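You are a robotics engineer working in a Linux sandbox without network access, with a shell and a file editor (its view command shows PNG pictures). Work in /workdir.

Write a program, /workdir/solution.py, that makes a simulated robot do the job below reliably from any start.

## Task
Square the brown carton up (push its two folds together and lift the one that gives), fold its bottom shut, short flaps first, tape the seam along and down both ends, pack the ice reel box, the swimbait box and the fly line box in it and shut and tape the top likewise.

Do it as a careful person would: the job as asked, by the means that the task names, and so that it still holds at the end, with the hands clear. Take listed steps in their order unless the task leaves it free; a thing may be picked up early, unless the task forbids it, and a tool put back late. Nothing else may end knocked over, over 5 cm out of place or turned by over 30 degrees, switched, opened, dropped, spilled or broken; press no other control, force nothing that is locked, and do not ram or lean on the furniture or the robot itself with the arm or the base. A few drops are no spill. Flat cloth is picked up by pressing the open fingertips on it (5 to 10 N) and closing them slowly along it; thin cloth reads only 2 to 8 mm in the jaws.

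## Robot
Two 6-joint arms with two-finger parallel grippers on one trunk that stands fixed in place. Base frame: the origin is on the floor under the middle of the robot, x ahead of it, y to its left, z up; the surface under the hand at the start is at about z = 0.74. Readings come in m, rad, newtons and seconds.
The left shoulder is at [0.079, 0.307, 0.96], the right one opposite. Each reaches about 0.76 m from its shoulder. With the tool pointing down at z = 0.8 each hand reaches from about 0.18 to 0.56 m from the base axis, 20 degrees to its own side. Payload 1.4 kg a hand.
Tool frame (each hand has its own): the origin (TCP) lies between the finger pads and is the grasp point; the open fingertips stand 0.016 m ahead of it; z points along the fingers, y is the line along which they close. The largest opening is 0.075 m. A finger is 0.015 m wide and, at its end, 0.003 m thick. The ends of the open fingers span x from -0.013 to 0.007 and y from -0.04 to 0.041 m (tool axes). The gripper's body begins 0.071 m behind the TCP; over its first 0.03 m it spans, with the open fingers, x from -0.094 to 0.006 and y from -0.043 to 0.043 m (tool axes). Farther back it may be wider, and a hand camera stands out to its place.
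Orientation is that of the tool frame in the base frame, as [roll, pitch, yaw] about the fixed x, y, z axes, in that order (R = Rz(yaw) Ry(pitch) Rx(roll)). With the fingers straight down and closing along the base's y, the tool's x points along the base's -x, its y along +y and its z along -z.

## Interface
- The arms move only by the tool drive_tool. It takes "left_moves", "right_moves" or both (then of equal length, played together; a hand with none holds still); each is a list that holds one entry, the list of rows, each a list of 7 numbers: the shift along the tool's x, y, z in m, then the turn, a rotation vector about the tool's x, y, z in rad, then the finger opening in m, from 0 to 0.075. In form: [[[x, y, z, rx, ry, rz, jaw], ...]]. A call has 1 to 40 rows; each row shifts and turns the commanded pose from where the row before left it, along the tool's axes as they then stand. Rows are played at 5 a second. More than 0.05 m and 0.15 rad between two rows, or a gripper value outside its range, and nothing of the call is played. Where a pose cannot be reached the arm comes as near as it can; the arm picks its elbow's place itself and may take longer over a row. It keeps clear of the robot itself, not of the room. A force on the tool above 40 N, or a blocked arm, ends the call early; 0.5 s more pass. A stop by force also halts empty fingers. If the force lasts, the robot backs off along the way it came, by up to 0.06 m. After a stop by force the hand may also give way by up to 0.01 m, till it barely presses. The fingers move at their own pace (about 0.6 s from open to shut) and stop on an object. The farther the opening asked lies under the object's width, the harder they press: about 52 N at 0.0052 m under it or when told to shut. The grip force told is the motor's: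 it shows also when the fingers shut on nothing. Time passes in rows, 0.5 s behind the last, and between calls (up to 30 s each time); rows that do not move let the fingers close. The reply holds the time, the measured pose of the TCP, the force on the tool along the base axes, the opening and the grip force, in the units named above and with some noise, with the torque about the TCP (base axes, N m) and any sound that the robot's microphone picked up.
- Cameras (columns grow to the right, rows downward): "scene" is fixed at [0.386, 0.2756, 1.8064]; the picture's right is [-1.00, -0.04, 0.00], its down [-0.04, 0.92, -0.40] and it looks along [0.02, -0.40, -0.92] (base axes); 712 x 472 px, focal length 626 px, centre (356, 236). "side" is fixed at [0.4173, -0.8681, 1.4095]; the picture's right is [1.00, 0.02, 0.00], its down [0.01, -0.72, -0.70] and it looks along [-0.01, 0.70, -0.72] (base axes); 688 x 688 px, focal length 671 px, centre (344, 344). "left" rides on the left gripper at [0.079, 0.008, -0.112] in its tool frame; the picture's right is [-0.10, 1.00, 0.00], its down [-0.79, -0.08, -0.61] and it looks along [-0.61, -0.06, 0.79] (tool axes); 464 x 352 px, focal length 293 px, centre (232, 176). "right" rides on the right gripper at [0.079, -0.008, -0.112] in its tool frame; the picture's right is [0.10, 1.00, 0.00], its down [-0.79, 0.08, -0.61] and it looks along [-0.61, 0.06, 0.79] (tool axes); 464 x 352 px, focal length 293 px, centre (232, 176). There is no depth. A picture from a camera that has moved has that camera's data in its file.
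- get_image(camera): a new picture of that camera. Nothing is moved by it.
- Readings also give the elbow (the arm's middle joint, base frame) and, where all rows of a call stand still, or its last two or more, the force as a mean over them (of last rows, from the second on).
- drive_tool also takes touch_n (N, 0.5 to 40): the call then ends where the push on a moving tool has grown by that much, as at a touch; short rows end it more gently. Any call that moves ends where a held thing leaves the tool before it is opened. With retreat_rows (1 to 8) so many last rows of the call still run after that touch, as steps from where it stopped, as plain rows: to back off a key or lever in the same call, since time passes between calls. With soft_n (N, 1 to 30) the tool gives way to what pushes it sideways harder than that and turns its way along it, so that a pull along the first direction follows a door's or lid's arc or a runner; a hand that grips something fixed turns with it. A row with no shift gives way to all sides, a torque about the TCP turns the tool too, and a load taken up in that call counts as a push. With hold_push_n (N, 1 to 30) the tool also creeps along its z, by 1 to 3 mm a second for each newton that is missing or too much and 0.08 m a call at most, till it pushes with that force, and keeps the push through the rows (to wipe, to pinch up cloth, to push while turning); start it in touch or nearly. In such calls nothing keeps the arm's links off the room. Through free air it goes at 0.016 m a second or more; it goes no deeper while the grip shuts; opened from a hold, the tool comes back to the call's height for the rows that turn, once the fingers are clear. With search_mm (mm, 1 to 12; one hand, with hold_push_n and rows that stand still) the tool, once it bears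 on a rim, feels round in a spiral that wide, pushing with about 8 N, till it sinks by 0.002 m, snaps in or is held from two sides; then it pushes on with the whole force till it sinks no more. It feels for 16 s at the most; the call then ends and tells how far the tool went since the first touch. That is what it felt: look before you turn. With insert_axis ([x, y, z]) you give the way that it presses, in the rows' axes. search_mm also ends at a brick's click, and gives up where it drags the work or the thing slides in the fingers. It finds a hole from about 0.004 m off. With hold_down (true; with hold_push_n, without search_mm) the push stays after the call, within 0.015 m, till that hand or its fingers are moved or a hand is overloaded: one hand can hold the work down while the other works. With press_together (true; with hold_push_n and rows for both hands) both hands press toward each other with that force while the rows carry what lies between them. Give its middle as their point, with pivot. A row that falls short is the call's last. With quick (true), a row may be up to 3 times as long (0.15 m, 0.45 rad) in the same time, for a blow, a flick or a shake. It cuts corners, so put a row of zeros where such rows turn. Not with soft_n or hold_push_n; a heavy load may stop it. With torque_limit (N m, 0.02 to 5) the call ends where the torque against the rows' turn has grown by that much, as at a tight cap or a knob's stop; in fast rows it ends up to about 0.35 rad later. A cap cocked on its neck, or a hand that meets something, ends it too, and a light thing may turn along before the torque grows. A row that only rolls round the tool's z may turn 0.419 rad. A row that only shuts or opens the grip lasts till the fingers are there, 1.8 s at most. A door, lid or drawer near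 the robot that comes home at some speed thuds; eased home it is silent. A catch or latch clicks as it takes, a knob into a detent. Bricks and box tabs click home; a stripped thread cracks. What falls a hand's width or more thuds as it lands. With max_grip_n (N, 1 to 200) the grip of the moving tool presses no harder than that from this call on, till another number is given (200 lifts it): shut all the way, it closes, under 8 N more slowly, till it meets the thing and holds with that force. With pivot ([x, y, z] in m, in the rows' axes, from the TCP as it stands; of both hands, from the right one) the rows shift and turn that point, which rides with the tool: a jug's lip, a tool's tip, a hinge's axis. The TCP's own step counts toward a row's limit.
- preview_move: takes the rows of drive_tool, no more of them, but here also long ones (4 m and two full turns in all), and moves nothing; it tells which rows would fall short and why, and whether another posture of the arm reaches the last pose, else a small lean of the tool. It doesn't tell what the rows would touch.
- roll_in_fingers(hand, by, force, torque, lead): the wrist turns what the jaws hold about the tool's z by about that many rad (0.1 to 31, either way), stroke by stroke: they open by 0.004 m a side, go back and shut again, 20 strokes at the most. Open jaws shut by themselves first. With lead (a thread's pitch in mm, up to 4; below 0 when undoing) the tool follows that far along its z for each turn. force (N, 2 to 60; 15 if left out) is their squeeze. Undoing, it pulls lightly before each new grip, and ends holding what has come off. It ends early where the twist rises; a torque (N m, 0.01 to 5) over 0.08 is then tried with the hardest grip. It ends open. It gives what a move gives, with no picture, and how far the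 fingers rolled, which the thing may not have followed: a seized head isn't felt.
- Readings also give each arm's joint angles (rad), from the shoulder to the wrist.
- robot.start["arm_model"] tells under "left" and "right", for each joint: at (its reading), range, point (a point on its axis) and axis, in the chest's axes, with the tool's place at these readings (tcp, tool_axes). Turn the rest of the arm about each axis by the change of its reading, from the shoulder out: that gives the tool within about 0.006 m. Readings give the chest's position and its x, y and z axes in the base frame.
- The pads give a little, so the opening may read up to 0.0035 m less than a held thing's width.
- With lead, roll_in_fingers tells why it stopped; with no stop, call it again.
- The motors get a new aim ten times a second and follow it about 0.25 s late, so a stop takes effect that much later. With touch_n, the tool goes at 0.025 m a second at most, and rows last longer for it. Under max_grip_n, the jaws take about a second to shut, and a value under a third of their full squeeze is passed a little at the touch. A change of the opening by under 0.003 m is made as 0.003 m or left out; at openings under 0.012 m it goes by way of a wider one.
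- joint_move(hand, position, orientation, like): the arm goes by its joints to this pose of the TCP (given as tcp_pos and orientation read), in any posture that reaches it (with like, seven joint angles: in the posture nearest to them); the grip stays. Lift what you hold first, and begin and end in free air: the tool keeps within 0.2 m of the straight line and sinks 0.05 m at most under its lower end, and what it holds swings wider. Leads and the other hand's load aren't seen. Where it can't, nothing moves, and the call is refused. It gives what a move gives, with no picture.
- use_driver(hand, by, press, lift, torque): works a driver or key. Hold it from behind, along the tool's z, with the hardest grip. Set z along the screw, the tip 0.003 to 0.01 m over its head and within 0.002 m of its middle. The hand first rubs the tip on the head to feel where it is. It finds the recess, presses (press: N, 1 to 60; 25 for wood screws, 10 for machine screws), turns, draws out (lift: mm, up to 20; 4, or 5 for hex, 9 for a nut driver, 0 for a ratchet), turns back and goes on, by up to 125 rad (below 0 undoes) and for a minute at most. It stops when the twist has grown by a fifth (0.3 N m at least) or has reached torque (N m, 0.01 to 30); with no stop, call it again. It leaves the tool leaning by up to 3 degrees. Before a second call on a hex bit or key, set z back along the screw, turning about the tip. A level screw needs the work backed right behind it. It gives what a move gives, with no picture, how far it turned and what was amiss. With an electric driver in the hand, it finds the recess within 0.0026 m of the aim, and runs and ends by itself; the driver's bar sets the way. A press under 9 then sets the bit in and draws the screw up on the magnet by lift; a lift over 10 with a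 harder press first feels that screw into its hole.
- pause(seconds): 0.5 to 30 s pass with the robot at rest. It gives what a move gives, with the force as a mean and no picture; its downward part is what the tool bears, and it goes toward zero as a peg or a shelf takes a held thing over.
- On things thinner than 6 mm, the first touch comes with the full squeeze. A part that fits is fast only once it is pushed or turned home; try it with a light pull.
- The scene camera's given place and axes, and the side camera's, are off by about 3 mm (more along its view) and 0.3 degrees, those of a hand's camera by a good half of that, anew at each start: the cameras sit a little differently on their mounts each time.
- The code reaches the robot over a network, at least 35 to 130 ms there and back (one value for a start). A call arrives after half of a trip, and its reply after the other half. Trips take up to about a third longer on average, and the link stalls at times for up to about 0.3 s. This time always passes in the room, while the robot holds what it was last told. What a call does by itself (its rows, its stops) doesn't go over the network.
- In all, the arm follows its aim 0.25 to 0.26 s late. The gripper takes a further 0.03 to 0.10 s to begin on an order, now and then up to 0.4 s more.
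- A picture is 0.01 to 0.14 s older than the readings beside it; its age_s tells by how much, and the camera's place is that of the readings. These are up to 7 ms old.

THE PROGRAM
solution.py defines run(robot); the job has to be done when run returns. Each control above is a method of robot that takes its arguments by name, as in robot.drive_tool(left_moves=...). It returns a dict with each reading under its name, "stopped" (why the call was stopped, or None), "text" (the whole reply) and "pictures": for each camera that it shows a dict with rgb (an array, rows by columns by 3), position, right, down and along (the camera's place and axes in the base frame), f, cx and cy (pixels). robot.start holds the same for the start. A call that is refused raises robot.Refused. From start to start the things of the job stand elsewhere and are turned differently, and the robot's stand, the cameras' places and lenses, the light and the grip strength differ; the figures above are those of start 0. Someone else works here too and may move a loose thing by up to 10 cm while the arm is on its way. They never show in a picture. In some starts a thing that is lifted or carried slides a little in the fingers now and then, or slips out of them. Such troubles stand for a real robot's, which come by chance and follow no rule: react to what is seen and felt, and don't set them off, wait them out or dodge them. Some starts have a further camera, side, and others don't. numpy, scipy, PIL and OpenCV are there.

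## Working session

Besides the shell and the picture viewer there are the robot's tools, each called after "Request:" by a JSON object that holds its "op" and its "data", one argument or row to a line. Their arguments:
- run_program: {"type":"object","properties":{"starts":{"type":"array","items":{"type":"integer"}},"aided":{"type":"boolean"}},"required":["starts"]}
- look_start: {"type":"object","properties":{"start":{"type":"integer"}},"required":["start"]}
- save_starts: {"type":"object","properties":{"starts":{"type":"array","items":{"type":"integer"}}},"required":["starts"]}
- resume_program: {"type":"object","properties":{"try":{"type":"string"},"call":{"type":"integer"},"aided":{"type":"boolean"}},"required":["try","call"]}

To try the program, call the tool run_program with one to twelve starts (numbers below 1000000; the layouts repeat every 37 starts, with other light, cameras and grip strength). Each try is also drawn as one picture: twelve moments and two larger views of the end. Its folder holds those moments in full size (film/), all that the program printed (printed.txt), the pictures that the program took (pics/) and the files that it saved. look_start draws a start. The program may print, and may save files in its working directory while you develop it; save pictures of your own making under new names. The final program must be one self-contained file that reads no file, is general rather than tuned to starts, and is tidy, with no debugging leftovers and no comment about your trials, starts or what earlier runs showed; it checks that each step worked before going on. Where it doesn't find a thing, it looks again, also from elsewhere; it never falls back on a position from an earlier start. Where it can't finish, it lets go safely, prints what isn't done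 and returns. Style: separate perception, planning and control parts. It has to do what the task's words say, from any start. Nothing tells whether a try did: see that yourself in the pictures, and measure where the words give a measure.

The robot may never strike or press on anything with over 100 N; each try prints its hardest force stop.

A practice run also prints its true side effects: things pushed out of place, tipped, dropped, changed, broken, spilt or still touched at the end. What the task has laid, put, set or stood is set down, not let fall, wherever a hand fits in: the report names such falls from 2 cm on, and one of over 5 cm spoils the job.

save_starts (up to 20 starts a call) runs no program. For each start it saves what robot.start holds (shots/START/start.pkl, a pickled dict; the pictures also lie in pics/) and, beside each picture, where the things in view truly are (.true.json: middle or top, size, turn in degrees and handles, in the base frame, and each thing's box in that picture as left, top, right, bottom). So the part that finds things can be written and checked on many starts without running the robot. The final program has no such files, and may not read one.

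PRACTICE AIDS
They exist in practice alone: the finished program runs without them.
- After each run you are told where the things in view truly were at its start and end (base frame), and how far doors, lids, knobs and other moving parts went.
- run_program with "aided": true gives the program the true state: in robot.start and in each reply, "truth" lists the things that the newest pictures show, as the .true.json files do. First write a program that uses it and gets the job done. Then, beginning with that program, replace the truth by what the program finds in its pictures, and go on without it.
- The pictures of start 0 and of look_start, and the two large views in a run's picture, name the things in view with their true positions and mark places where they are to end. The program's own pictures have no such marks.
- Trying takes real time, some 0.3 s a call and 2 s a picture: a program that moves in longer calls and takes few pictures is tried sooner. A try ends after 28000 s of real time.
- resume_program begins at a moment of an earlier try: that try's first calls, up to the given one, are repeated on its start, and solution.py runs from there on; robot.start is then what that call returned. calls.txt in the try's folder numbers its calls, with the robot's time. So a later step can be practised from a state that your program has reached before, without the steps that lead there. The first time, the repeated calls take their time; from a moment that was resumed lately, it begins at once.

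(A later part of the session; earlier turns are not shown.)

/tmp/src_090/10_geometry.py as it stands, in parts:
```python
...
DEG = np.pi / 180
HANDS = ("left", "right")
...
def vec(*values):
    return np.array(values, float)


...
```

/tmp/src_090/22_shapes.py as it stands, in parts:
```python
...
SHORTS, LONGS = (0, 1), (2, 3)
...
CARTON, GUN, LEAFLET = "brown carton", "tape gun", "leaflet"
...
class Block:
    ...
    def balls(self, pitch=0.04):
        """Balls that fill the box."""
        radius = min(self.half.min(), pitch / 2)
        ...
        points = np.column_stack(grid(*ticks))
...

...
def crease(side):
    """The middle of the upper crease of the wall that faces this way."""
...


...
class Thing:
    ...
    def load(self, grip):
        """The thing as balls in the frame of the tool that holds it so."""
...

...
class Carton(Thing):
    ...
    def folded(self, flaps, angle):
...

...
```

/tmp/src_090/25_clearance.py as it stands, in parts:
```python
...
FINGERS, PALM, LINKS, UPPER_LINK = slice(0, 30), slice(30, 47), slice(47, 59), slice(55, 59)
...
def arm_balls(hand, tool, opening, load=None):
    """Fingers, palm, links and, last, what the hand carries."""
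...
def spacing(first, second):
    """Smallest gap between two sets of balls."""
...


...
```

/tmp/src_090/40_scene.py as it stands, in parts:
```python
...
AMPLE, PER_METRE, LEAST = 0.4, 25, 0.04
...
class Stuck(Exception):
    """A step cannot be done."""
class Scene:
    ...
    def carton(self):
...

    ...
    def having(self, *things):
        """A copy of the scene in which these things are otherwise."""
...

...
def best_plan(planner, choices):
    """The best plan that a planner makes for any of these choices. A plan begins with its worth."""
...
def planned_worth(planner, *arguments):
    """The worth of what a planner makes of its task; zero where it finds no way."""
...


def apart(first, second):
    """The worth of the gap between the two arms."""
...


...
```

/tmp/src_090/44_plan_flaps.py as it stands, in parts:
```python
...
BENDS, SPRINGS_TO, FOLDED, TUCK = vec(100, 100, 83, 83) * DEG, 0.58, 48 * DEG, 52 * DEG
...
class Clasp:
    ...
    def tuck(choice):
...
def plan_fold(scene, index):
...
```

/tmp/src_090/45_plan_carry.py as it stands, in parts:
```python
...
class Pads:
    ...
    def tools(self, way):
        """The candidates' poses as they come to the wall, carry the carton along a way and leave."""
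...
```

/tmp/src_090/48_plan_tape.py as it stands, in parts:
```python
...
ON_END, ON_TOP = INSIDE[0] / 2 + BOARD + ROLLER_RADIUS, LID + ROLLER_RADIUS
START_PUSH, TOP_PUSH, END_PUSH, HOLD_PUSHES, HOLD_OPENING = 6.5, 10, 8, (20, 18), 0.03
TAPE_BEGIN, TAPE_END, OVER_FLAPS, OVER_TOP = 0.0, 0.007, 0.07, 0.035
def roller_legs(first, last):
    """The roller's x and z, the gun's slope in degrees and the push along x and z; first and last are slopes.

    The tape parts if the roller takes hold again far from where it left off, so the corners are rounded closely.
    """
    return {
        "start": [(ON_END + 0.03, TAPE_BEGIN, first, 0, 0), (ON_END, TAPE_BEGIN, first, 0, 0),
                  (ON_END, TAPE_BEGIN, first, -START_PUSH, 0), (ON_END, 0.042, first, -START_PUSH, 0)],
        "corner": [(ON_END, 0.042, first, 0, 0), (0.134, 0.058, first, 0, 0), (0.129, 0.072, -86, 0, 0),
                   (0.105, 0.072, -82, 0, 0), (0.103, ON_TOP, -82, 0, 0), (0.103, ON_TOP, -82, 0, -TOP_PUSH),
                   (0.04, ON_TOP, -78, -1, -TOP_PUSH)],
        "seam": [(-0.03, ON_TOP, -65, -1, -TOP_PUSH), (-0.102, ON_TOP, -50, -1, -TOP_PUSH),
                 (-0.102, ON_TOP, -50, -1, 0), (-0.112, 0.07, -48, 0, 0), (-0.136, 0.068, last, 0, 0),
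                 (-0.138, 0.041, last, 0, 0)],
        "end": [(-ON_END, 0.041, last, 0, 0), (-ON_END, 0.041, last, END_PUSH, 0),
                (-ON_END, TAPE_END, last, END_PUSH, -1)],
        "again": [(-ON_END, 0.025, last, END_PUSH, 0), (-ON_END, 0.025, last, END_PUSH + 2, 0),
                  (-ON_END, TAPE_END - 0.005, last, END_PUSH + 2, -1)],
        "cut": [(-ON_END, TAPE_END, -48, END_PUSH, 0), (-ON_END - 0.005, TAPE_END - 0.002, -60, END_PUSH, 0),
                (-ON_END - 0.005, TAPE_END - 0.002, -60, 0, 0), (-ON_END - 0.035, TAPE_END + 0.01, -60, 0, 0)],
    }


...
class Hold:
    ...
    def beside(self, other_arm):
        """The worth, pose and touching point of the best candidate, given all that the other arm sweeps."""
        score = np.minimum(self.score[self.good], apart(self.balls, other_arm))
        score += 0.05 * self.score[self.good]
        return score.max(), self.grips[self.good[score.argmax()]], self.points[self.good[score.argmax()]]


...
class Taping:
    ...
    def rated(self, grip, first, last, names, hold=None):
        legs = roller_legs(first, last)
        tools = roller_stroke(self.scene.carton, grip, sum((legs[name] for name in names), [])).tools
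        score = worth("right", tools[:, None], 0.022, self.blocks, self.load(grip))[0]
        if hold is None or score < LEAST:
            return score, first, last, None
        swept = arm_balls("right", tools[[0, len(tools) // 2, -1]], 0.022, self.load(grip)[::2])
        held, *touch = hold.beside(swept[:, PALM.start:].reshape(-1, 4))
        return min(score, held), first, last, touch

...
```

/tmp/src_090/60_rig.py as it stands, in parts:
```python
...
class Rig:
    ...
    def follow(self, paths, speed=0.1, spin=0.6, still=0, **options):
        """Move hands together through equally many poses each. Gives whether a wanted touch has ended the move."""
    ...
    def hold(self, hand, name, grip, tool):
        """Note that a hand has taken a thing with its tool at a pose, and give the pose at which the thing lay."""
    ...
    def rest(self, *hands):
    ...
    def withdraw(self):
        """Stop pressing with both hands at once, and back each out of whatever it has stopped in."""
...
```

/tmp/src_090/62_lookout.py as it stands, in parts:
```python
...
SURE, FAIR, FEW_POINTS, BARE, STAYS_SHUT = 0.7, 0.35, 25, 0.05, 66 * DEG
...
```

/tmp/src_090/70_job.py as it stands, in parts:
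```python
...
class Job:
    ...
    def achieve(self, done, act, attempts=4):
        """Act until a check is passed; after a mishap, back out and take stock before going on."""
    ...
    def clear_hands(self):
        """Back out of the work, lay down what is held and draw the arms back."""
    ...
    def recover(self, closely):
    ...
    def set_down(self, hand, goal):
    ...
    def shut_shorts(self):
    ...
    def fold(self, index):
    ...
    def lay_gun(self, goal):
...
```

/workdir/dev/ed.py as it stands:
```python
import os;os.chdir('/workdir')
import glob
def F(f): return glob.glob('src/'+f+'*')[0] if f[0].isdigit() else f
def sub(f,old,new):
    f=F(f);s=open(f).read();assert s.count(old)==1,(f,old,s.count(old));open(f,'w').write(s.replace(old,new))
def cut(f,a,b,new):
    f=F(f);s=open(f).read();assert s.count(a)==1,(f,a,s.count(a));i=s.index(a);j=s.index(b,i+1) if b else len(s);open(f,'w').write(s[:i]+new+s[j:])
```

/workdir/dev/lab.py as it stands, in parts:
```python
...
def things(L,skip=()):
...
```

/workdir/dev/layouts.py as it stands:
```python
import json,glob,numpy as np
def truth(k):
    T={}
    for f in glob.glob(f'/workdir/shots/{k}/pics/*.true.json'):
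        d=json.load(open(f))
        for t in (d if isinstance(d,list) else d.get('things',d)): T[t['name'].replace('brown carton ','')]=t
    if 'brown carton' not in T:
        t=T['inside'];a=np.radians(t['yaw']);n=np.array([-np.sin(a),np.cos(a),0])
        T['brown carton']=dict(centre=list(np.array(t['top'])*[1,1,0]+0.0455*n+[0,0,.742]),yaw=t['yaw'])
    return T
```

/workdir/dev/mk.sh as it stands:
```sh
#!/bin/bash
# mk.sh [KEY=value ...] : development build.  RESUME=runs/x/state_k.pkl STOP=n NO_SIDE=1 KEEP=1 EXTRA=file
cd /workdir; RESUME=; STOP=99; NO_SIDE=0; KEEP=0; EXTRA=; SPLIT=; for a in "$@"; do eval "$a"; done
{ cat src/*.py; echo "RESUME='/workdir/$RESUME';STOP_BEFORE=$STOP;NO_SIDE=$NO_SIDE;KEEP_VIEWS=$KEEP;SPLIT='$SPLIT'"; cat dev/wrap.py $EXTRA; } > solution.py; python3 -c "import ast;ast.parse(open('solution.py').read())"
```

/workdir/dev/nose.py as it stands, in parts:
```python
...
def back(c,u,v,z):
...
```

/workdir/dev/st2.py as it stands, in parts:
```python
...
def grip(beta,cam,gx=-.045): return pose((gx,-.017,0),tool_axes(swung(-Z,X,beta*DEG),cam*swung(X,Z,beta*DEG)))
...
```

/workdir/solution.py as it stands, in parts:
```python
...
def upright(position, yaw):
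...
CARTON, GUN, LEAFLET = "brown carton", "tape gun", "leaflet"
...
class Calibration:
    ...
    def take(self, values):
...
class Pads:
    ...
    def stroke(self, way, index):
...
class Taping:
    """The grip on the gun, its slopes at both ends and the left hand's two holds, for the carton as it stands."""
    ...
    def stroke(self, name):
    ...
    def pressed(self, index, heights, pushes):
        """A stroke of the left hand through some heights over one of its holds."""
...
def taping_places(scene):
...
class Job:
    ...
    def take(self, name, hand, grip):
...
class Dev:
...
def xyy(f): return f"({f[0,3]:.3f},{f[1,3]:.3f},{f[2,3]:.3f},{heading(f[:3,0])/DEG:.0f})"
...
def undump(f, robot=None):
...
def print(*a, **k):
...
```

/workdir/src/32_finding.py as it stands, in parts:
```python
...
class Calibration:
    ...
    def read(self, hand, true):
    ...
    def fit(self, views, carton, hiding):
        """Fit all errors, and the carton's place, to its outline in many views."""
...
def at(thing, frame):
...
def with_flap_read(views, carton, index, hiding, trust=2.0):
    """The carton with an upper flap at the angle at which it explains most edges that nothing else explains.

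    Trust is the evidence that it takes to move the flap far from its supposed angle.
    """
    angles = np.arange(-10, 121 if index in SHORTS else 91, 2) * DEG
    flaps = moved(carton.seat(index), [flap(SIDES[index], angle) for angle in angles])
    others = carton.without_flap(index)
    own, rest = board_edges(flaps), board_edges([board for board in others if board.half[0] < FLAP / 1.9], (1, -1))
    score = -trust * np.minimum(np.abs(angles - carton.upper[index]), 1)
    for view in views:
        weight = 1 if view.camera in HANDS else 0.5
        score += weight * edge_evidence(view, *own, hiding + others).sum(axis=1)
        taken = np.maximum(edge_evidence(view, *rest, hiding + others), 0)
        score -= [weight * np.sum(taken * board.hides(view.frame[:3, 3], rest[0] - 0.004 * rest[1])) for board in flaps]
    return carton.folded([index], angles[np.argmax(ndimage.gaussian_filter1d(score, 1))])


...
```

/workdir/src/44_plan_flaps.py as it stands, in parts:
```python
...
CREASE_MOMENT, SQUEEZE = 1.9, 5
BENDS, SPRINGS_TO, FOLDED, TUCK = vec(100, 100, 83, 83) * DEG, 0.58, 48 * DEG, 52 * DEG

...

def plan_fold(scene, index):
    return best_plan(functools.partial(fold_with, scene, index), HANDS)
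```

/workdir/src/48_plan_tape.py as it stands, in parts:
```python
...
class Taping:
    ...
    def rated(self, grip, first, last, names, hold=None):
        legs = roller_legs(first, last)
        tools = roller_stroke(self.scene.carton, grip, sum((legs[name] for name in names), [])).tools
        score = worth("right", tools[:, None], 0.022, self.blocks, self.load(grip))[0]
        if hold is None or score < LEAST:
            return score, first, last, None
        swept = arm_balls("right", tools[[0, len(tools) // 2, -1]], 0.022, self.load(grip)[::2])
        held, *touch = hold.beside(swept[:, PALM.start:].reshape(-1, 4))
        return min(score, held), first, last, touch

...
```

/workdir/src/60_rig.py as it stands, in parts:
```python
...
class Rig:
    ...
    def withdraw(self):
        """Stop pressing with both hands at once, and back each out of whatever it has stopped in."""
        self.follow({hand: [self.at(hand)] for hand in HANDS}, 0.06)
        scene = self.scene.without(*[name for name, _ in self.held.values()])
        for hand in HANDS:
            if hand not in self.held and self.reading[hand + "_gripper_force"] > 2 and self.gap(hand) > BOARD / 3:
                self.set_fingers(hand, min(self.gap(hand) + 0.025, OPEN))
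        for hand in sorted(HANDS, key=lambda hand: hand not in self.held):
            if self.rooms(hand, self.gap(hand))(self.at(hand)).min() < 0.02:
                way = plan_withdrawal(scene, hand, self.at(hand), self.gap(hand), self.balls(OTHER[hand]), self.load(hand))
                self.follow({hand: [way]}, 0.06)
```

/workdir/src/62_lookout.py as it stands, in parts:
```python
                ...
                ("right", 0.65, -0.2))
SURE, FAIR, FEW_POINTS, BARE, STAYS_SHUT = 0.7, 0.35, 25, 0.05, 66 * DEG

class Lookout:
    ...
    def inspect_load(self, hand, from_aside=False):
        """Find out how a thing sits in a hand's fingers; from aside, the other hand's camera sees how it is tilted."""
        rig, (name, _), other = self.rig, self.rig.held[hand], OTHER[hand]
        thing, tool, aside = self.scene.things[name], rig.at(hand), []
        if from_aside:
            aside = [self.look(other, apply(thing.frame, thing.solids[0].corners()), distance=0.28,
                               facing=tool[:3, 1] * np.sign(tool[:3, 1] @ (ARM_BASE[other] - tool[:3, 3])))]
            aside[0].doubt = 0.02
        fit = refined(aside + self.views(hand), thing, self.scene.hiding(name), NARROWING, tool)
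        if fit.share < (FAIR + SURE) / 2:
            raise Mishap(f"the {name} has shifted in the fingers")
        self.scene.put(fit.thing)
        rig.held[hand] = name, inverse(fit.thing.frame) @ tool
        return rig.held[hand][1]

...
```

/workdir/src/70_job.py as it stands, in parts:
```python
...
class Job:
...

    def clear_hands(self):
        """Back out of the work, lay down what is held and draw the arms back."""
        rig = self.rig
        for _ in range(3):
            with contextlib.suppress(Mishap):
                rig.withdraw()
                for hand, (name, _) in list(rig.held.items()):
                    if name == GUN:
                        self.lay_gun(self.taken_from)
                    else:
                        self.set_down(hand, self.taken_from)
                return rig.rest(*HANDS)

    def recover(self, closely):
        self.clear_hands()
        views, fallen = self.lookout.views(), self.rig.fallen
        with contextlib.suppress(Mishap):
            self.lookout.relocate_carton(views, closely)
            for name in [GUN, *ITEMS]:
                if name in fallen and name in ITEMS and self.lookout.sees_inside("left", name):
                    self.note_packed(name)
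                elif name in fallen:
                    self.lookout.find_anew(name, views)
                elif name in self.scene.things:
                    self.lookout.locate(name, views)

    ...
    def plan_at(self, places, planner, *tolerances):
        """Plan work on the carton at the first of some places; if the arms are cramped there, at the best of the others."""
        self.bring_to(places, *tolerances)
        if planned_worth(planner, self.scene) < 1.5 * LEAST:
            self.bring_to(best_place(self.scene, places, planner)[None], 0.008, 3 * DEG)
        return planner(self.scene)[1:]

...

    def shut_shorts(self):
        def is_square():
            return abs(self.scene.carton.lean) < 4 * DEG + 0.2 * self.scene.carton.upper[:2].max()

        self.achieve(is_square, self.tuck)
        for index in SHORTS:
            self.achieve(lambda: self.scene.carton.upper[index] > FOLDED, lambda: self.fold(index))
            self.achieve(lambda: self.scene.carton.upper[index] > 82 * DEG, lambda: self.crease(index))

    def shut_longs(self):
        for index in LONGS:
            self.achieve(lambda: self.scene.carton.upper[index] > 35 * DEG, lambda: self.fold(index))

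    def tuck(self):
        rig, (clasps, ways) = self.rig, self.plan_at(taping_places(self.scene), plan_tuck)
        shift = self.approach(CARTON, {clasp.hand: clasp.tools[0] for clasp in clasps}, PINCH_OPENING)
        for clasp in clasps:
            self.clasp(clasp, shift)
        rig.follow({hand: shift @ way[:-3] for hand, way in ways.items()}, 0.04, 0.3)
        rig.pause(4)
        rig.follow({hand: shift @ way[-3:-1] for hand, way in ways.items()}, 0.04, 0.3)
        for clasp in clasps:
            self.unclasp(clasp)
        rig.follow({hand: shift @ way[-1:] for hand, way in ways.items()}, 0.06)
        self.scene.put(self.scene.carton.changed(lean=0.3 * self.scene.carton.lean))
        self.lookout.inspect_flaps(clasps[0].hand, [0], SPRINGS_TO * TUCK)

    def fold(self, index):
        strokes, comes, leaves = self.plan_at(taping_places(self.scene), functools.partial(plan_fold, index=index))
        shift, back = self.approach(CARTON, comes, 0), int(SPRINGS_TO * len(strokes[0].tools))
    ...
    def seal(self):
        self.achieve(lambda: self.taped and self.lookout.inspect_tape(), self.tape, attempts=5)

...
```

View /workdir/v/a.jpg

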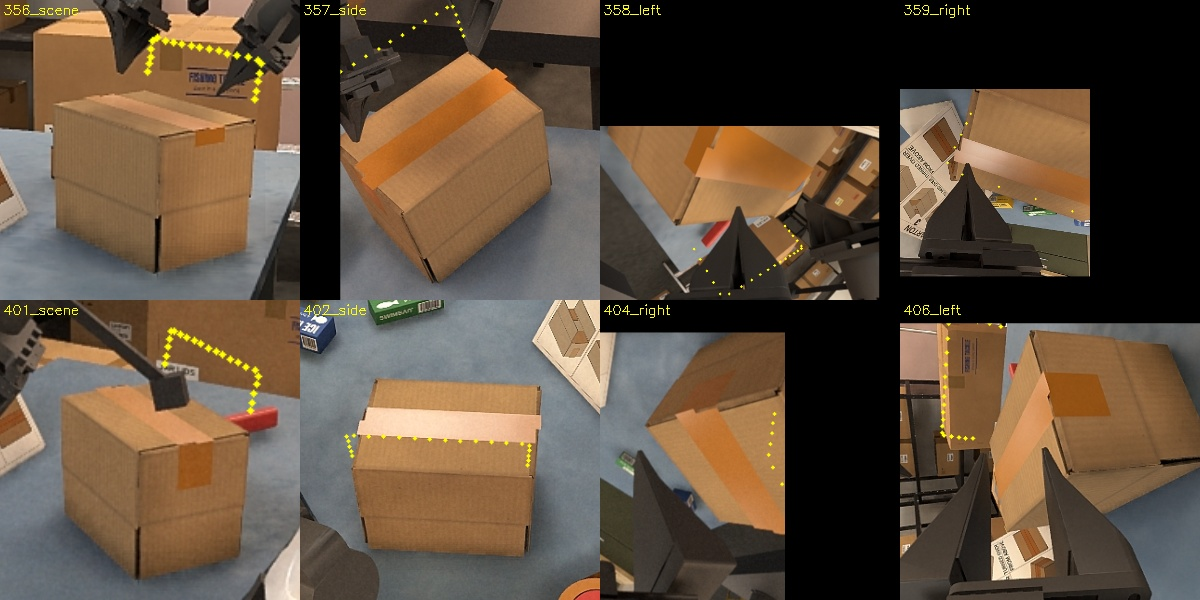

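```bash
cd /workdir; python3 - <<'E'
exec(open('/workdir/dev/ed.py').read())
sub('32','''    Trust is the evidence that it takes to move the flap far from its supposed angle.
    """
    angles = np.arange(-10, 121 if index in SHORTS else 91, 2) * DEG
''','''    Trust is the evidence that it takes to move the flap far from its supposed angle. A long flap that has been
    pressed shut springs only halfway back.
    """
    first, last = (-10, 120) if index in SHORTS else (40 if carton.upper[index] > 80 * DEG else -10, 90)
    angles = np.arange(first, last + 1, 2) * DEG
''')
cut('70','    def shut_shorts(self):','    def tuck(self):','''    def shut_shorts(self):
        self.achieve(lambda: not self.raised(SHORTS, CREASED), lambda: self.shut_short(self.raised(SHORTS, CREASED)[0]),
                     attempts=8)

    def shut_longs(self):
        self.achieve(lambda: not self.raised(LONGS, BENT), lambda: self.shut_long(self.raised(LONGS, BENT)[0]), attempts=7)

    def raised(self, flaps, angle):
        """Those of the upper flaps that are folded by less than this angle."""
        return [index for index in flaps if self.scene.carton.upper[index] < angle]

    def shut_short(self, index):
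        def is_square():
            return abs(self.scene.carton.lean) < 4 * DEG + 0.2 * self.scene.carton.upper[:2].max()

        self.achieve(is_square, self.tuck)
        if self.raised([index], FOLDED):
            self.fold(index)
        if not self.raised([index], FOLDED):
            self.crease(index)

    def shut_long(self, index):
        """A long flap that does not go down has jammed on the short ones, which are then creased once more."""
        self.fold(index)
        if len(self.raised(LONGS, BENT)) == 2:
            for short in SHORTS:
                self.shut_short(short)

''')
sub('44','BENDS, SPRINGS_TO, FOLDED, TUCK = vec(100, 100, 83, 83) * DEG, 0.58, 48 * DEG, 52 * DEG',
 'BENDS, TUCK, SPRINGS_TO = vec(100, 100, 83, 83) * DEG, 52 * DEG, 0.58\nBENT, FOLDED, CREASED = 35 * DEG, 48 * DEG, 82 * DEG')
sub('44','''def plan_fold(scene, index):
    return best_plan(functools.partial(fold_with, scene, index), HANDS)
''','''def plan_fold(scene, index):
    """A flap opposite that is bent in already gives way where the hand brushes it."""
    if BENT < scene.carton.upper[index ^ 1] < TUCK:
        scene = scene.having(scene.carton.folded([index ^ 1], TUCK))
    return best_plan(functools.partial(fold_with, scene, index), HANDS)
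''')
sub('70','self.tape, attempts=5)','self.tape, attempts=9)')
sub('62','if fit.share < (FAIR + SURE) / 2:','if fit.share < LIKELY:')
sub('62','SURE, FAIR, FEW_POINTS, BARE, STAYS_SHUT = 0.7, 0.35, 25, 0.05, 66 * DEG','SURE, LIKELY, FAIR = 0.7, 0.45, 0.35\nFEW_POINTS, BARE, STAYS_SHUT = 25, 0.05, 66 * DEG')
cut('70','    def clear_hands(self):','    def recover(','''    def clear_hands(self):
        """Back out of the work, lay down what is held and draw the arms back."""
        rig = self.rig
        for attempt in range(4):
            with contextlib.suppress(Mishap):
                rig.withdraw()
                if attempt % 2:
                    rig.rest(*set(HANDS) - set(rig.held))
                for hand, (name, _) in list(rig.held.items()):
                    if name == GUN:
                        self.lay_gun(self.taken_from)
                    else:
                        self.set_down(hand, self.taken_from)
                return rig.rest(*HANDS)
        if rig.held:
            raise Stuck("a hand cannot lay down what it holds")

''')
sub('60','''        self.follow({hand: [self.at(hand)] for hand in HANDS}, 0.06)
''','''        with contextlib.suppress(Mishap):
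            self.follow({hand: [self.at(hand)] for hand in HANDS}, 0.06)
''')
sub('60','''                self.follow({hand: [way]}, 0.06)
''','''                with contextlib.suppress(Mishap):
                    self.follow({hand: [way]}, 0.06)
''')
sub('48','''        swept = arm_balls("right", tools[[0, len(tools) // 2, -1]], 0.022, self.load(grip)[::2])
        held, *touch = hold.beside(swept[:, PALM.start:].reshape(-1, 4))
''','''        swept = arm_balls("right", tools[[0, len(tools) // 2, -1]], 0.022, self.load(grip)[::2])
        held, *touch = hold.beside(np.delete(swept, np.r_[1:14, 16:29], axis=1).reshape(-1, 4))
''')
sub('48','''        score = np.minimum(self.score[self.good], apart(self.balls, other_arm))
''','''        links = 5 * (spacing(self.balls[:, LINKS], other_arm) - 0.035)
        score = np.min([self.score[self.good], apart(self.balls, other_arm), links], axis=0)
''')
sub('48','''(ON_END + 0.03, TAPE_BEGIN, first, 0, 0), (ON_END, TAPE_BEGIN, first, 0, 0),''','''(ON_END + 0.03, TAPE_BEGIN, first, 0, 0), (ON_END, TAPE_BEGIN, first, 0, 0),''')
sub('48','''        "end": [(-ON_END, 0.041, last, 0, 0), (-ON_END, 0.041, last, END_PUSH, 0),''','''        "end": [(-0.138, 0.041, last, 0, 0), (-ON_END, 0.041, last, 0, 0), (-ON_END, 0.041, last, END_PUSH, 0),''')
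E
grep -n '"end"' -A2 src/48_plan_tape.py | head; bash dev/mk.sh; python3 /tmp/a.py | tail -9; cat dev/dryrun.py | head -30 | cut -c1-200
```

```text
25:        "end": [(-0.138, 0.041, last, 0, 0), (-ON_END, 0.041, last, 0, 0), (-ON_END, 0.041, last, END_PUSH, 0),
26-                (-ON_END, TAPE_END, last, END_PUSH, -1)],
27-        "again": [(-ON_END, 0.025, last, END_PUSH, 0), (-ON_END, 0.025, last, END_PUSH + 2, 0),
--
90:            end = max((self.rated(grip, 0, last, ["end", "cut"], holds[1]) for last in (-40, -35, -30)),
91-                      key=lambda plan: plan[0] + 0.003 * plan[2])
92-            rest = self.rated(grip, 0, end[2], ["seam"])[0]
0.06251387698240271 [[ 0.94   0.     0.342 -0.045]
 [ 0.    -1.     0.    -0.017]
 [ 0.342  0.    -0.94  -0.008]
 [ 0.     0.     0.     1.   ]]
0.04426053665757472
"""dryrun.py K.. : plan the whole job with perfect perception and a perfect robot"""
import sys,glob,time,pickle,traceback,io,os
sys.path[:0]=['/workdir/dev']
from fake import Fake
from layouts import truth
src=''.join(open(f).read() for f in sorted(glob.glob('/workdir/src/*.py')));open('/tmp/dry_src_'+str(os.getpid())+'.py','w').write(src)
exec(compile(src,'/tmp/dry_src_'+str(os.getpid())+'.py','exec'))
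np.set_printoptions(precision=3,suppress=True,linewidth=200)
LEAF=pickle.load(open('/workdir/dev/leaf.pkl','rb'));LAY=pickle.load(open('/workdir/dev/lay.pkl','rb')) if os.path.exists('/workdir/dev/lay.pkl') else {}
TAB=pickle.load(open("/workdir/dev/table.pkl","rb"))
def xyy(f): return f"({f[0,3]:.3f},{f[1,3]:.3f},{heading(f[:3,0])/DEG:.0f})"
def survey(self):
    s=self.scene;T=truth(K);x,y,a=LEAF[K];s.put(at(leaflet(),upright(vec(x,y,TABLE),a)));c=T['brown carton']
    near,gun=LAY.get(K,(.25,(.44,-.5)))
    s.table=TAB[K];ys=np.arange(0,.8,.005);left=ys[s.inland(np.column_stack([ys*0+.45,ys]))>0].max()
    s.table=np.array([[-1,0,near],[0,1,-left],[1,0,-1.],[0,-1,-.8]])
    s.put(Carton(frame=lying(upright(vec(*c['centre'][:2],TABLE),c['yaw']*DEG),FLAT)))
    for n in ITEMS: s.put(at(item(n),upright(vec(*T[n]['centre']),T[n]['yaw']*DEG)))
    s.put(at(tape_gun(),upright(vec(*gun,.769),10*DEG)));self.rig.rest(*HANDS)
Lookout.survey=survey;Lookout.locate=lambda s,name,views,*a:s.scene.things[name];Lookout.glance=lambda *a:True;Lookout.inspect_flaps=lambda s,h,f=(),a=0:s.scene.put(s.scene.carton.folded(f,a));Rig.vie
Rig.gap=lambda s,h: s.fake_gap[h] if s.openings[h]==0 and h in s.fake_gap else s.openings[h]
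Rig.fake_gap={}
exec(open('/workdir/dev/dry_extra.py').read())
for K in map(int,sys.argv[1:]) if len(sys.argv)>1 else range(37):
    robot=Fake(K);job=Job(robot);o=f'{K:2}';t=time.time();notes=[]
    for i,(name,step) in enumerate(job.steps()):
        try: step()
        except Exception as e:
            o+=f' FAIL {name}: {e}'
            if not isinstance(e,Mishap):traceback.print_exc()Traceback (most recent call last):
  File "/tmp/a.py", line 8, in <module>
    L=t.pressed(1,[OVER_TOP,0,0,0,0],[0,0,6,12,18]); R=t.stroke('seam')
  File "<string>", line 2081, in pressed
TypeError: cannot unpack non-iterable NoneType object
```

```bash
cd /workdir; cat > /tmp/c.py <<'E'
exec(open('/workdir/solution.py').read()); Dev.log=open('/dev/null','w')
import sys
job=undump('runs/090_start13/state_7.pkl')[0]; job.rig.calibration.take(job.rig.calibration.values)
sc=job.scene; c=sc.carton
print([xyy(p) for p in taping_places(sc)[:6]], xyy(sc.things[LEAFLET].frame))
for x in map(float,sys.argv[1:]):
  for y in (-.15,-.19,-.23):
    o=f'{x} {y} '
    for yaw in (-45,-55,-65):
        s=sc.having(at(c,upright(vec(x,y,c.frame[2,3]),yaw*DEG)))
        try:
            t=Taping(s); L=t.pressed(1,[0],[0]); r=arm_balls('right',t.stroke('seam').tools[-1],.022)
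            o+=f'| {t.worth:.2f} b{np.arcsin(t.grip[0,2])/DEG:.0f} {1000*spacing(arm_balls("left",L.tools[0],.03),r):.0f}mm '
        except Mishap: o+='| -           '
    print(o,flush=True)
E
python3 /tmp/c.py .375 .40 > /tmp/f1.txt & python3 /tmp/c.py .425 > /tmp/f2.txt; wait; cat /tmp/f1.txt; tail -n +2 /tmp/f2.txt
```

```text
['(0.380,-0.190,0.867,-60)', '(0.365,-0.190,0.867,-59)', '(0.380,-0.205,0.867,-60)', '(0.380,-0.175,0.867,-60)', '(0.365,-0.205,0.867,-59)', '(0.365,-0.175,0.867,-59)'] (0.543,-0.213,0.740,-1)
0.375 -0.15 | -           | 0.04 b0 58mm | -           
0.375 -0.19 | 0.22 b0 107mm | 0.10 b10 64mm | -           
0.375 -0.23 | 0.25 b10 108mm | 0.13 b20 71mm | -           
0.425 -0.15 | 0.18 b0 82mm | -           | -           
0.425 -0.19 | 0.21 b20 88mm | 0.14 b20 62mm | -           
0.425 -0.23 | 0.23 b20 96mm | 0.06 b20 54mm | -           Traceback (most recent call last):
  File "/tmp/c.py", line 12, in <module>
    t=Taping(s); L=t.pressed(1,[0],[0]); r=arm_balls('right',t.stroke('seam').tools[-1],.022)
                   ~~~~~~~~~^^^^^^^^^^^
  File "<string>", line 2081, in pressed
TypeError: cannot unpack non-iterable NoneType object
```

```bash
cd /workdir; python3 - <<'E'
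exec(open('/workdir/dev/ed.py').read())
sub('48','''        if hold is None or score < LEAST:
            return score, first, last, None
''','''        if hold is None or score < LEAST:
            return score - LEAST * (score < LEAST), first, last, None
''')
sub('70','if planned_worth(planner, self.scene) < 1.5 * LEAST:','if planned_worth(planner, self.scene) < 2.5 * LEAST:')
E
bash dev/mk.sh; cat dev/dry_extra.py | cut -c1-180; tail -5 dev/dryrun.py | cut -c1-200; (python3 dev/dryrun.py 13 31 > /tmp/f1.txt 2>&1 & python3 dev/dryrun.py 16 2 >/tmp/f2.txt 2>&1; wait); cat /tmp/f1.txt /tmp/f2.txt | cut -c1-400
```

```text
def wrapped(cls,name,before=None,after=None):
    old=getattr(cls,name) if cls else globals()[name]
    def f(*a,**k):
        if before:before(*a,**k)
        r=old(*a,**k)
        if after:after(r,*a,**k)
        return r
    setattr(cls,name,f) if cls else globals().__setitem__(name,f)
def top(*names): return sys._getframe(3).f_code.co_name in names
def inspect_flaps(s,h,f=(),a=0):
    if a is not None: s.scene.put(s.scene.carton.folded(f,a))
    frame = s.scene.carton.rightward().frame
    points = apply(frame, np.column_stack(grid((-0.11, 0, 0.11), (-0.07, 0.07), [LID])))
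    for eye in (h,OTHER[h]):
        if eye not in s.rig.held: s.look(eye, points, facing=unit(Z - 0.7 * SIDE[eye] * frame[:3, 0]), distance=0.27)
Lookout.inspect_flaps=inspect_flaps
Lookout.read_flaps=lambda s,v,f,*a:SHUT
Lookout.sees_inside=lambda *a:True
Lookout.inspect_load=lambda s,h,**k:s.rig.held[h][1]
Lookout.inspect_tape=lambda s:True
Lookout.views=lambda s,*a:[]
class Heard(list):
    def clear(s): s[:]=['rip']
wrapped(Rig,'__init__',None,lambda r,s,*a:setattr(s,'heard',Heard()))
wrapped(Job,'take',lambda s,name,hand,grip:Rig.fake_gap.update({hand:width_in(s.scene.things[name],grip)-.002}))
wrapped(Rig,'release',None,lambda r,s,hand:None)
wrapped(Rig,'set_fingers',None,lambda r,s,hand,o,*a,**k:o>0.01 and Rig.fake_gap.pop(hand,0))
wrapped(Job,'transfer',lambda s,name,goals:notes.append('T'+name[0]))
wrapped(Job,'clasp',lambda s,c,*a:Rig.fake_gap.update({c.hand:.003}),lambda r,s,c,*a:Rig.fake_gap.pop(c.hand,0))
wrapped(None,'plan_fold',None,lambda r,*a,**k:top('plan_at') and notes.append(f"f{100*r[0]:.0f}"))
wrapped(None,'best_place',None,lambda r,*a:notes.append('BEST'+xyy(r)))
wrapped(None,'plan_taping',None,lambda r,*a:top('plan_at') and notes.append(f"t{100*r[0]:.0f}"))
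wrapped(Job,'pull',lambda s,name:notes.append('pull'))
wrapped(Job,'slide',lambda s,g:notes.append('S'))
wrapped(Job,'square',lambda s:notes.append('sq'))
wrapped(Job,'pinch_carry',lambda s,h,*a:notes.append('p'+h[0]))
def print(*a,**k):
    if a and a[0]=='trying again:': notes.append(f'[{a[1]}]'.replace('the arms find no way to','no'))
    else: __builtins__.print(*a,**k)
wrapped(Job,'take_gun',lambda s,grip:(Rig.fake_gap.update({'right':.022}),notes.append('G')))
wrapped(None,'plan_packing',None,lambda r,*a,**k:top("put_in","plan_at") and notes.append(f"P{r[1][0]}{100*r[0]:.0f}"))
wrapped(None,'plan_squeeze',None,lambda r,*a:sys._getframe(4).f_code.co_name=='plan_at' and notes.append(f'r{100*r[0]:.0f}'))
wrapped(Job,'tape',lambda s:notes.append('tape'))
        except Exception as e:
            o+=f' FAIL {name}: {e}'
            if not isinstance(e,Mishap):traceback.print_exc()
            break
    print(o,*notes,f"| {robot.r['clock']:.0f}s {robot.n} calls, cpu {time.time()-t:.0f}s",flush=True)
13 Ts Ti S sq pr f38 f40 f22 f15 tape BEST(0.380,-0.190,-55) t10 G G S r24 pr Pl16 Pl17 Pl15 Pl16 Pl21 Pl22 pl f41 f40 f22 f22 tape t13 G | 754s 267 calls, cpu 93s
31 Tf Ti Ts S sq pr f38 f40 f22 f15 tape BEST(0.365,-0.205,-49) pr t17 G G S r24 pr Pl16 Pl17 Pl14 Pl20 Pl21 Pl22 pl f41 f40 f22 f22 tape t13 G | 788s 280 calls, cpu 73s
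16 Ti Ts S sq pr f35 f29 f22 f15 tape t22 G G Ti S r24 pr BEST(0.415,0.035,-64) pl Pl13 Pl19 pl BEST(0.415,0.095,-24) pl Pl12 Pl19 pl Pl19 Pl19 pl f39 f31 f22 f22 tape t26 G G | 828s 307 calls, cpu 93s
 2 Ti Tf Ts S sq pr f35 f33 f22 f15 tape t18 G G S r24 pr BEST(0.315,0.035,-54) pl Pl15 Pl17 Pl14 Pl21 Pl21 Pl21 pl f41 f37 f22 f22 tape t21 G | 788s 278 calls, cpu 73s
```

```bash
cd /workdir; cat src/46_plan_items.py src/47_plan_gun.py
```

```text
# ----------------------------------------------------------------------------------------------
# Planning: picking boxes up, setting them aside and packing them
# ----------------------------------------------------------------------------------------------

HOVER, HOOK_DEPTH = 0.055, 0.013
FLOOR, SNUG = -0.045, 0.07
BOX_HANDY, GUN_HANDY = vec(0.38, 0.26, TABLE), vec(0.4, -0.48, TABLE)
# The ends of the carton stay free, so that the short flaps can be creased deep into it.
PACKING = {"ice reel box": upright(0.031 * Y, 0), "fly line box": upright(-0.032 * Y, 0), "swimbait box": upright(0 * Y, SHUT)}


def width_in(box, grip):
    return 2 * np.abs(grip[:3, 1]) @ box.solids[0].half


def box_grips(box):
    """Tool poses in a box's frame that take it by two upright faces, and how much speaks against each."""
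    half, up = box.solids[0].half, np.rint(box.frame[2, :3])
    tilt, camera, along = grid(np.arange(-60, 61, 5) * DEG, vec(-1, 1), vec(-0.6, -0.3, 0, 0.3, 0.6))
    grips, costs = [], []
    for closing in np.eye(3):
        if closing @ up == 0 and closing @ half < 0.03:
            length = cross(up, closing)
            axes = tool_axes(swung(-up, length, tilt), camera[:, None] * swung(length, up, tilt))
            spots = along[:, None] * length * half + (np.abs(up) @ half - 0.023) * up
            grips.append(placed(TIP, axes, spots))
            costs.append(0.12 * np.abs(along) + 0.03 * np.abs(tilt))
    return np.concatenate(grips), np.concatenate(costs)


def picks(scene, name, hand):
    """The grips with which a hand can take a box where it lies, and their worth."""
    box = scene.things[name]
    grips, costs = box_grips(box)
    tools = box.frame @ grips
    score = worth(hand, [tools, shifted(tools, HOVER * Z)], OPEN, scene.blocks(name), slack=0.004)
    balls = arm_balls(hand, tools, OPEN)
    room = np.minimum(clearance(balls[:, PALM], [TABLE_BLOCK] + box.blocks()), clearance(balls, [scene.carton.hull()]) - 0.005)
    score = np.minimum(score, PER_METRE * room)
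    keep = (score > LEAST) & (clearance(balls, [TABLE_BLOCK]) > 0.002)
    return grips[keep], score[keep], costs[keep]


def parking_spots(scene, name, keep_free, count=72):
    """Poses for a box in easy reach of the left hand, away from other things and from some blocks."""
    box = scene.things[name]
    frames = scattered(box.frame, spots_in((0.24, 0.62), (0.1, 0.45), 0.025), np.arange(0, 360, 30) * DEG)
    rim = apply(frames, box.solids[0].rim(0, 0.03))
    points = with_radii(rim, np.zeros(rim.shape[1]))
    room = np.min([clearance(points, scene.blocks(name)) - 0.03, clearance(points, keep_free),
                   scene.inland(rim).min(axis=1) - 0.015], axis=0)
    reach = np.linalg.norm(frames[:, :2, 3] - ARM_BASE["left"][:2], axis=1)
    score = 2 * np.minimum(room, 0.02) - np.maximum(np.abs(reach - 0.33) - 0.07, 0) - 0.15 * gap(frames, box.frame)[0]
    order = np.argsort(-score)
    return frames[order[room[order] > min(0, max(room.max() - 0.005, -0.01))][:count]]


def plan_transfer(scene, name, goals):
    """A hand, its grip on a box and one of the goals, for a move across the table."""
    plans = []
    for hand in HANDS:
        grips, first, costs = picks(scene, name, hand)
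        for rank, goal in enumerate(goals if len(grips) else ()):
            tools = goal @ grips
            score = worth(hand, [tools, shifted(tools, HOVER * Z)], OPEN, scene.blocks(name), score=first)
            rating = np.where(score > LEAST, 1 + np.minimum(score, 0.25) - costs - 0.0005 * rank, 0)
            plans.append((rating.max(), hand, grips[rating.argmax()], goal))
    return plans[best(vec(0, *[plan[0] for plan in plans]), "move the " + name) - 1][1:]


def slide_gains(scene, name, ways):
    """How much it helps to slide a thing by each of these shifts, in view of what it would run into."""
    thing = scene.things[name]
    rim = np.vstack([block.rim(0, 0.03) for block in thing.solids])
    swept = np.concatenate([apply(shifted(thing.frame, share * ways), rim) for share in (0.3, 0.6, 1)], axis=1)
    room = np.minimum(clearance(with_radii(swept, np.zeros(swept.shape[1])), scene.blocks(name) + TRUNK),
                      scene.inland(swept).min(axis=1))
    middles = thing.frame[:2, 3] + ways[:, :2]
    return 10 * np.minimum(room, 0.015) - np.linalg.norm(middles - (GUN_HANDY if name == GUN else BOX_HANDY)[:2], axis=1)


def plan_hook(scene, name):
    """A stroke in which slanting fingers reach over the far edge of a box and draw it nearer; and the box's shift."""
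    box, blocks, leanings = scene.things[name], scene.blocks(name) + [TABLE_BLOCK], attitudes(range(20, 61, 10), 20)
    faces = np.vstack([np.eye(3), -np.eye(3)])
    face, length = grid(np.flatnonzero(np.abs(faces @ box.frame[2, :3]) < 0.5), vec(0.04, 0.07, 0.11))
    normals = faces[face] @ box.frame[:3, :3].T
    gains = slide_gains(scene, name, -(length[:, None] + 0.01) * normals)

    def hook(choice):
        hand, k = choice
        edge = apply(box.frame, (faces[face[k]] + np.rint(box.frame[2, :3])) * box.solids[0].half) - HOOK_DEPTH * Z
        pick, behind = grid(np.flatnonzero((leanings[:, :, 2] @ normals[k] > 0.2) & (leanings[:, 2, 0] < 0.25)),
                            vec(0.02, 0.03, 0.04))
        first = placed(TIP, leanings[pick], edge + behind[:, None] * normals[k])
        last = placed(TIP, leanings[pick], edge - (length[k] - 0.015) * normals[k])
        tools = np.array([shifted(first, 0.04 * Z), first, last, shifted(last, 0.01 * normals[k] + 0.04 * Z)])
        score = worth(hand, tools, 0, blocks, score=PER_METRE * clearance(arm_balls(hand, first, 0), box.blocks()))
        rating = np.minimum(score, 0.2) - 0.1 * np.abs(leanings[pick, :, 2] @ cross(Z, normals[k])) - behind
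        chosen = best(np.where(score > LEAST, 1 + rating, 0), "reach behind the " + name)
        return rating[chosen] + 4 * gains[k], Stroke(hand, tools[:, chosen]), -length[k] * normals[k]

    staying = slide_gains(scene, name, np.zeros((1, 3)))[0]
    return best_plan(hook, itertools.product(HANDS, some(np.flatnonzero(gains > staying + 0.01), f"to draw the {name} to")))[1:]


def plan_pull(scene, name):
    """A stroke that draws a thing from beyond a good grip's reach toward where it is handy; and the thing's shift.

    Where the fingers cannot get behind the thing, they press on its top.
    """
    if name in ITEMS:
        with contextlib.suppress(NoWay):
            return plan_hook(scene, name)
    top = scene.things[name].blocks()[-1].frame[:3, 3] * (1, 1, 2) - TABLE * Z
    length, turn = grid(vec(0.05, 0.08, 0.12), np.arange(0, 360, 15) * DEG)
    ways, axes = length[:, None] * swung(X, Y, turn), attitudes(range(0, 61, 10), 20)
    gains, blocks = slide_gains(scene, name, ways), scene.blocks(name) + [TABLE_BLOCK]

    def pull(choice):
        hand, k = choice
        spots = top - (0.012 * unit(ways[k]) if name in ITEMS else 0) + np.linspace(0, 1, 4)[:, None] * ways[k]
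        score = worth(hand, [placed(TIP, axes, spot) for spot in (spots[0] + 0.03 * Z, spots[0], spots[-1])], 0, blocks)
        score -= 0.5 * np.maximum(np.abs(axes[:, 2, 0]) - 0.45, 0)
        stroke = pressed_along(hand, axes[best(score, "reach the " + name)], spots, 10 if name == GUN else 4)
        return min(score.max(), 0.2) + 4 * gains[k], stroke, ways[k]

    return best_plan(pull, itertools.product(HANDS, np.argsort(-gains)[:6]))[1:]


def backed(board, depth):
    """A board made thicker on its outer face, so that it cannot pass between the balls that stand for a hand."""
    return Block(board.frame @ pose(depth / 2 * Z), 2 * board.half + depth * Z)


def packing_ways(carton, box, level):
    """Ways for a box from over the carton down to its place, by moment and candidate, and how much speaks against each.

    The hand fills the carton nearly from end to end, so the box may lean, dip and shift a little to suit it.
    """
    spot = PACKING[box.name]
    lean, half_turn, dip, shift = grid(np.sign(spot[1, 3]) * vec(8, 12, 16)[:3 if spot[1, 3] else 1] * DEG, vec(0, np.pi),
                                       np.linspace(-10, 10, 9) * DEG, np.linspace(-0.008, 0.008, 5))
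    up = np.rint(box.frame[2, :3])
    length = Y if up[0] else X
    axes = (rot(lean[:, None] * X) @ spot[:3, :3] @ rot(dip[:, None] * Y) @ rot(half_turn[:, None] * Z)
            @ np.array([length, cross(up, length), up]))
    heights = level - (axes[:, 2] @ box.corners().T).min(axis=1)
    goals = pose(apply(spot, shift[:, None] * X) + heights[:, None] * Z, axes)
    over = (crease(Y)[2] + FLAP + 0.015 - level) * Z - 0.5 * spot[1, 3] * Y
    ways = np.array([shifted(goals, rise) for rise in (over, over / 2 + 0.0275 * Z, 0.055 * Z, 0.025 * Z, 0 * Z)])
    return carton.frame @ ways, 0.1 * np.abs(lean) + 0.25 * np.abs(dip) + 2 * np.abs(shift)


def plan_packing(scene, name, level, held=None):
    """The worth, the hand, its grip on a box, and the box's way down to a level in the carton.

    Held is the hand and the grip, if the box has been taken already.
    """
    carton, box, plans = scene.carton, scene.things[name], []
    blocks = scene.blocks(CARTON, *ITEMS) + [backed(board, 0.02) for board in carton.blocks()]
    ways, against = packing_ways(carton, box, level)
    for hand in held[:1] if held else HANDS:
        grips, first, costs = (held[1][None], vec(AMPLE), vec(0)) if held else picks(scene, name, hand)
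        way, grip = np.nonzero(np.abs((ways[-1, :, None] @ grips)[..., 2, 0]) < 0.25)
        if len(way):
            tools = ways[::-1, way] @ grips[grip]
            score = worth(hand, tools, width_in(box, grips[0]) + 0.006, blocks, slack=0.005 if held else 0.001)
            rating = 2 * np.minimum(score, 0.2) + 0.2 * np.minimum(first[grip], 0.2) - 0.2 * costs[grip] - against[way]
            k = np.argmax(rating + (score > (LEAST if held else SNUG)))
            plans.append((score[k] * (held is not None or score[k] > SNUG), hand, grips[grip[k]], ways[:, way[k]]))
    return plans[best(vec(0, *[plan[0] for plan in plans]), "pack the " + name) - 1]


def packing_stands(scene, name, level):
    """Poses on the table from which a box can be packed, for one that cannot be from where it lies."""
    box = scene.things[name]
    spots = (spot for spot in parking_spots(scene, name, [scene.carton.hull()], 240)[::5]
             if planned_worth(plan_packing, scene.having(at(box, spot)), name, level))
    return list(itertools.islice(spots, 8))


# ----------------------------------------------------------------------------------------------
# Planning: taking the tape gun up and laying it down. It is the right hand's tool
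# ----------------------------------------------------------------------------------------------

GUN_OPENING, GUN_HOVER = 0.055, 0.06


def gun_grip(camera, along, rake):
    """Tool poses in the gun's frame that take the handle from the hub's side; camera is 1 where that is at the nose."""
    camera, along = np.asarray(camera)[..., None], np.asarray(along)[..., None]
    return pose(along * X + HANDLE[1] * Y - 0.008 * Z, tool_axes(swung(-Z, X, rake), camera * swung(X, Z, rake)))


def gun_grips(gun):
    """All grips on the handle from above that keep off the roll, and how much speaks against each."""
    camera, along, rake = grid(vec(-1, 1), vec(-0.115, -0.09, -0.075, -0.045), np.arange(-40, 41, 10) * DEG)
    grips = turned(gun_grip(camera, along, rake), -quarters_over(gun.frame) * SHUT * X, HANDLE)
    hand = np.vstack([both_fingers(GUN_OPENING), PALM_BALLS])
    keep = clearance(moved_balls(grips, hand), gun.solids) > 0.002
    return grips[keep], (np.abs(along + 0.045) + 0.05 * np.abs(rake))[keep]


def quarters_over(frame):
    """By how many quarter turns about its handle a gun has rolled from lying hub up."""
    return round(np.arctan2(frame[2, 1], frame[2, 2]) / SHUT)


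def gun_worth(scene, frames, grips):
    """The worth of taking or leaving the gun at these poses with these grips."""
    tools = (frames @ grips).reshape(-1, 4, 4)
    score = worth("right", [tools, shifted(tools, GUN_HOVER * Z)], GUN_OPENING, scene.blocks(GUN))
    return np.where(clearance(arm_balls("right", tools, GUN_OPENING), [TABLE_BLOCK]) > -0.001, score, 0)


def gun_spots(scene, frames, room):
    """Those poses at which the gun lies on the table and clear of other things."""
    balls = moved_balls(frames, scene.things[GUN].load(pose()))
    free = clearance(balls, scene.blocks(GUN) + TRUNK) > room
    return frames[free & (scene.inland(apply(frames, [ROLL, ROLLER])).min(axis=1) > 0.01)]


def gun_stands(scene, home, grip):
    """Poses beside the work from which the gun can be taken with this grip, the best first."""
    spots = spots_in((0.27, 0.56), (-0.62, -0.39), 0.025)
    frames = gun_spots(scene, scattered(home, spots, np.arange(0, 101, 12) * DEG), 0.03)
    distance, angle = gap(frames, home)
    score = gun_worth(scene, frames, grip)
    rating = np.minimum(score, 0.22) - 0.3 * distance - 0.03 * angle - np.maximum(frames[:, 1, 3] + 0.46, 0)
    order = np.argsort(-rating)
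    return some(frames[order[score[order] > 2 * LEAST][:60]], "to lay the " + GUN)


def righting_poses(scene):
    """Poses in which a gun that has fallen on its edge or hub tips a quarter turn toward lying hub up, when let go."""
    gun = scene.things[GUN]
    over = quarters_over(gun.frame)
    attitudes = [rot(np.sign(over) * 20 * DEG * X)] if abs(over) == 1 else [
        rot(sense * 10 * DEG * X) @ axes for sense, axes in zip((-1, 1), GUN_ON_EDGE)]
    spots = spots_in((0.3, 0.58), (-0.6, -0.3), 0.04)
    frames = np.concatenate([scattered(gun.resting(pose(axes=axes)), spots, np.arange(0, 360, 30) * DEG) for axes in attitudes])
    frames = gun_spots(scene, frames, 0.04)
    return frames[np.argsort(-scene.inland(frames[:, :3, 3]))]


def plan_gun_shift(scene, goals):
    """A grip with which the gun can be taken where it is and laid down at one of the goals; and that goal."""
    grips, costs = gun_grips(scene.things[GUN])
    score = np.minimum(gun_worth(scene, scene.things[GUN].frame, grips),
                       gun_worth(scene, goals[:, None], grips).reshape(len(goals), len(grips)))
    rating = 1 + np.minimum(score, 0.2) - costs - np.linspace(0, 0.07, len(goals))[:, None]
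    goal, grip = best(np.append(np.where(score > LEAST, rating, 0), np.zeros((1, len(grips))), axis=0), "move the " + GUN)
    return grips[grip], goals[goal]
```

```bash
cd /workdir; for f in runs/07*/log.txt runs/08*/log.txt runs/090*/log.txt; do grep -B4 "PRINT.*slipped out" $f | grep -v "MOVED" | cut -c1-100 | awk -v f=$f '/PRINT/{print substr(f,6,12), p2, "||", p1, "||", $5,$6; next} {p2=p1; p1=substr($0,1,48)}'; done | head -50
```

```text
081_start31/ [463 770s] take:2593 | l[0.45  0.329 0.788] e[-0 || [464 773s]    ! ['stopped in row 8 (left hand):  || swimbait box
081_start31/ [737 1232s] end_strip:2916>travel | l[0.15  0.53 || [739 1242s]    ! ['stopped in row 5 (right hand) || tape gun
081_start7/l [253 459s] take_gun:2820 | r[ 0.325 -0.621  0.79 || [254 464s]    ! ['stopped in row 14 (right hand) || tape gun
082_start7/l [254 461s] take_gun:2848 | r[ 0.325 -0.621  0.79 || [255 465s]    ! ['stopped in row 14 (right hand) || tape gun
083_start14/ [42 85s] take:2627 | l[0.429 0.176 0.786] e[-1.  || [43 90s]    ! ['stopped in row 20 (left hand): t || swimbait box
089_start23/ [275 481s] take_gun:2894 | r[ 0.42  -0.541  0.79 || [276 485s]    ! ['stopped in row 14 (right hand) || tape gun
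089_start23/ [492 833s] take:2668 | l[0.439 0.371 0.788] e[-4 || [493 836s]    ! ['stopped in row 6 (left hand):  || fly line
090_start29/ [370 628s] take_gun:2902 | r[ 0.472 -0.639  0.78 || [371 634s]    ! ['stopped in row 22 (right hand) || tape gun
090_start32/ [70 126s] take:2676 | l[0.435 0.035 0.784] e[ 0. || [71 130s]    ! ['stopped in row 9 (left hand): t || swimbait box
```

Request:
{"op": "save_starts", "data": {
  "starts": [100,101,102,103,104,105,106,107,108,109,110,111]
}}

```text
shots/100: start.pkl, pics/000_scene.true.json, pics/000_right.true.json, pics/000_left.true.json, pics/000_side.true.json
shots/101: start.pkl, pics/000_scene.true.json, pics/000_right.true.json, pics/000_left.true.json, pics/000_side.true.json
shots/102: start.pkl, pics/000_scene.true.json, pics/000_right.true.json, pics/000_left.true.json, pics/000_side.true.json
shots/103: start.pkl, pics/000_scene.true.json, pics/000_right.true.json, pics/000_left.true.json, pics/000_side.true.json
shots/104: start.pkl, pics/000_scene.true.json, pics/000_right.true.json, pics/000_left.true.json, pics/000_side.true.json
shots/105: start.pkl, pics/000_scene.true.json, pics/000_right.true.json, pics/000_left.true.json, pics/000_side.true.json
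shots/106: start.pkl, pics/000_scene.true.json, pics/000_right.true.json, pics/000_left.true.json, pics/000_side.true.json
shots/107: start.pkl, pics/000_scene.true.json, pics/000_right.true.json, pics/000_left.true.json, pics/000_side.true.json
shots/108: start.pkl, pics/000_scene.true.json, pics/000_right.true.json, pics/000_left.true.json, pics/000_side.true.json
shots/109: start.pkl, pics/000_scene.true.json, pics/000_right.true.json, pics/000_left.true.json, pics/000_side.true.json
shots/110: start.pkl, pics/000_scene.true.json, pics/000_right.true.json, pics/000_left.true.json, pics/000_side.true.json
shots/111: start.pkl, pics/000_scene.true.json, pics/000_right.true.json, pics/000_left.true.json, pics/000_side.true.json
```

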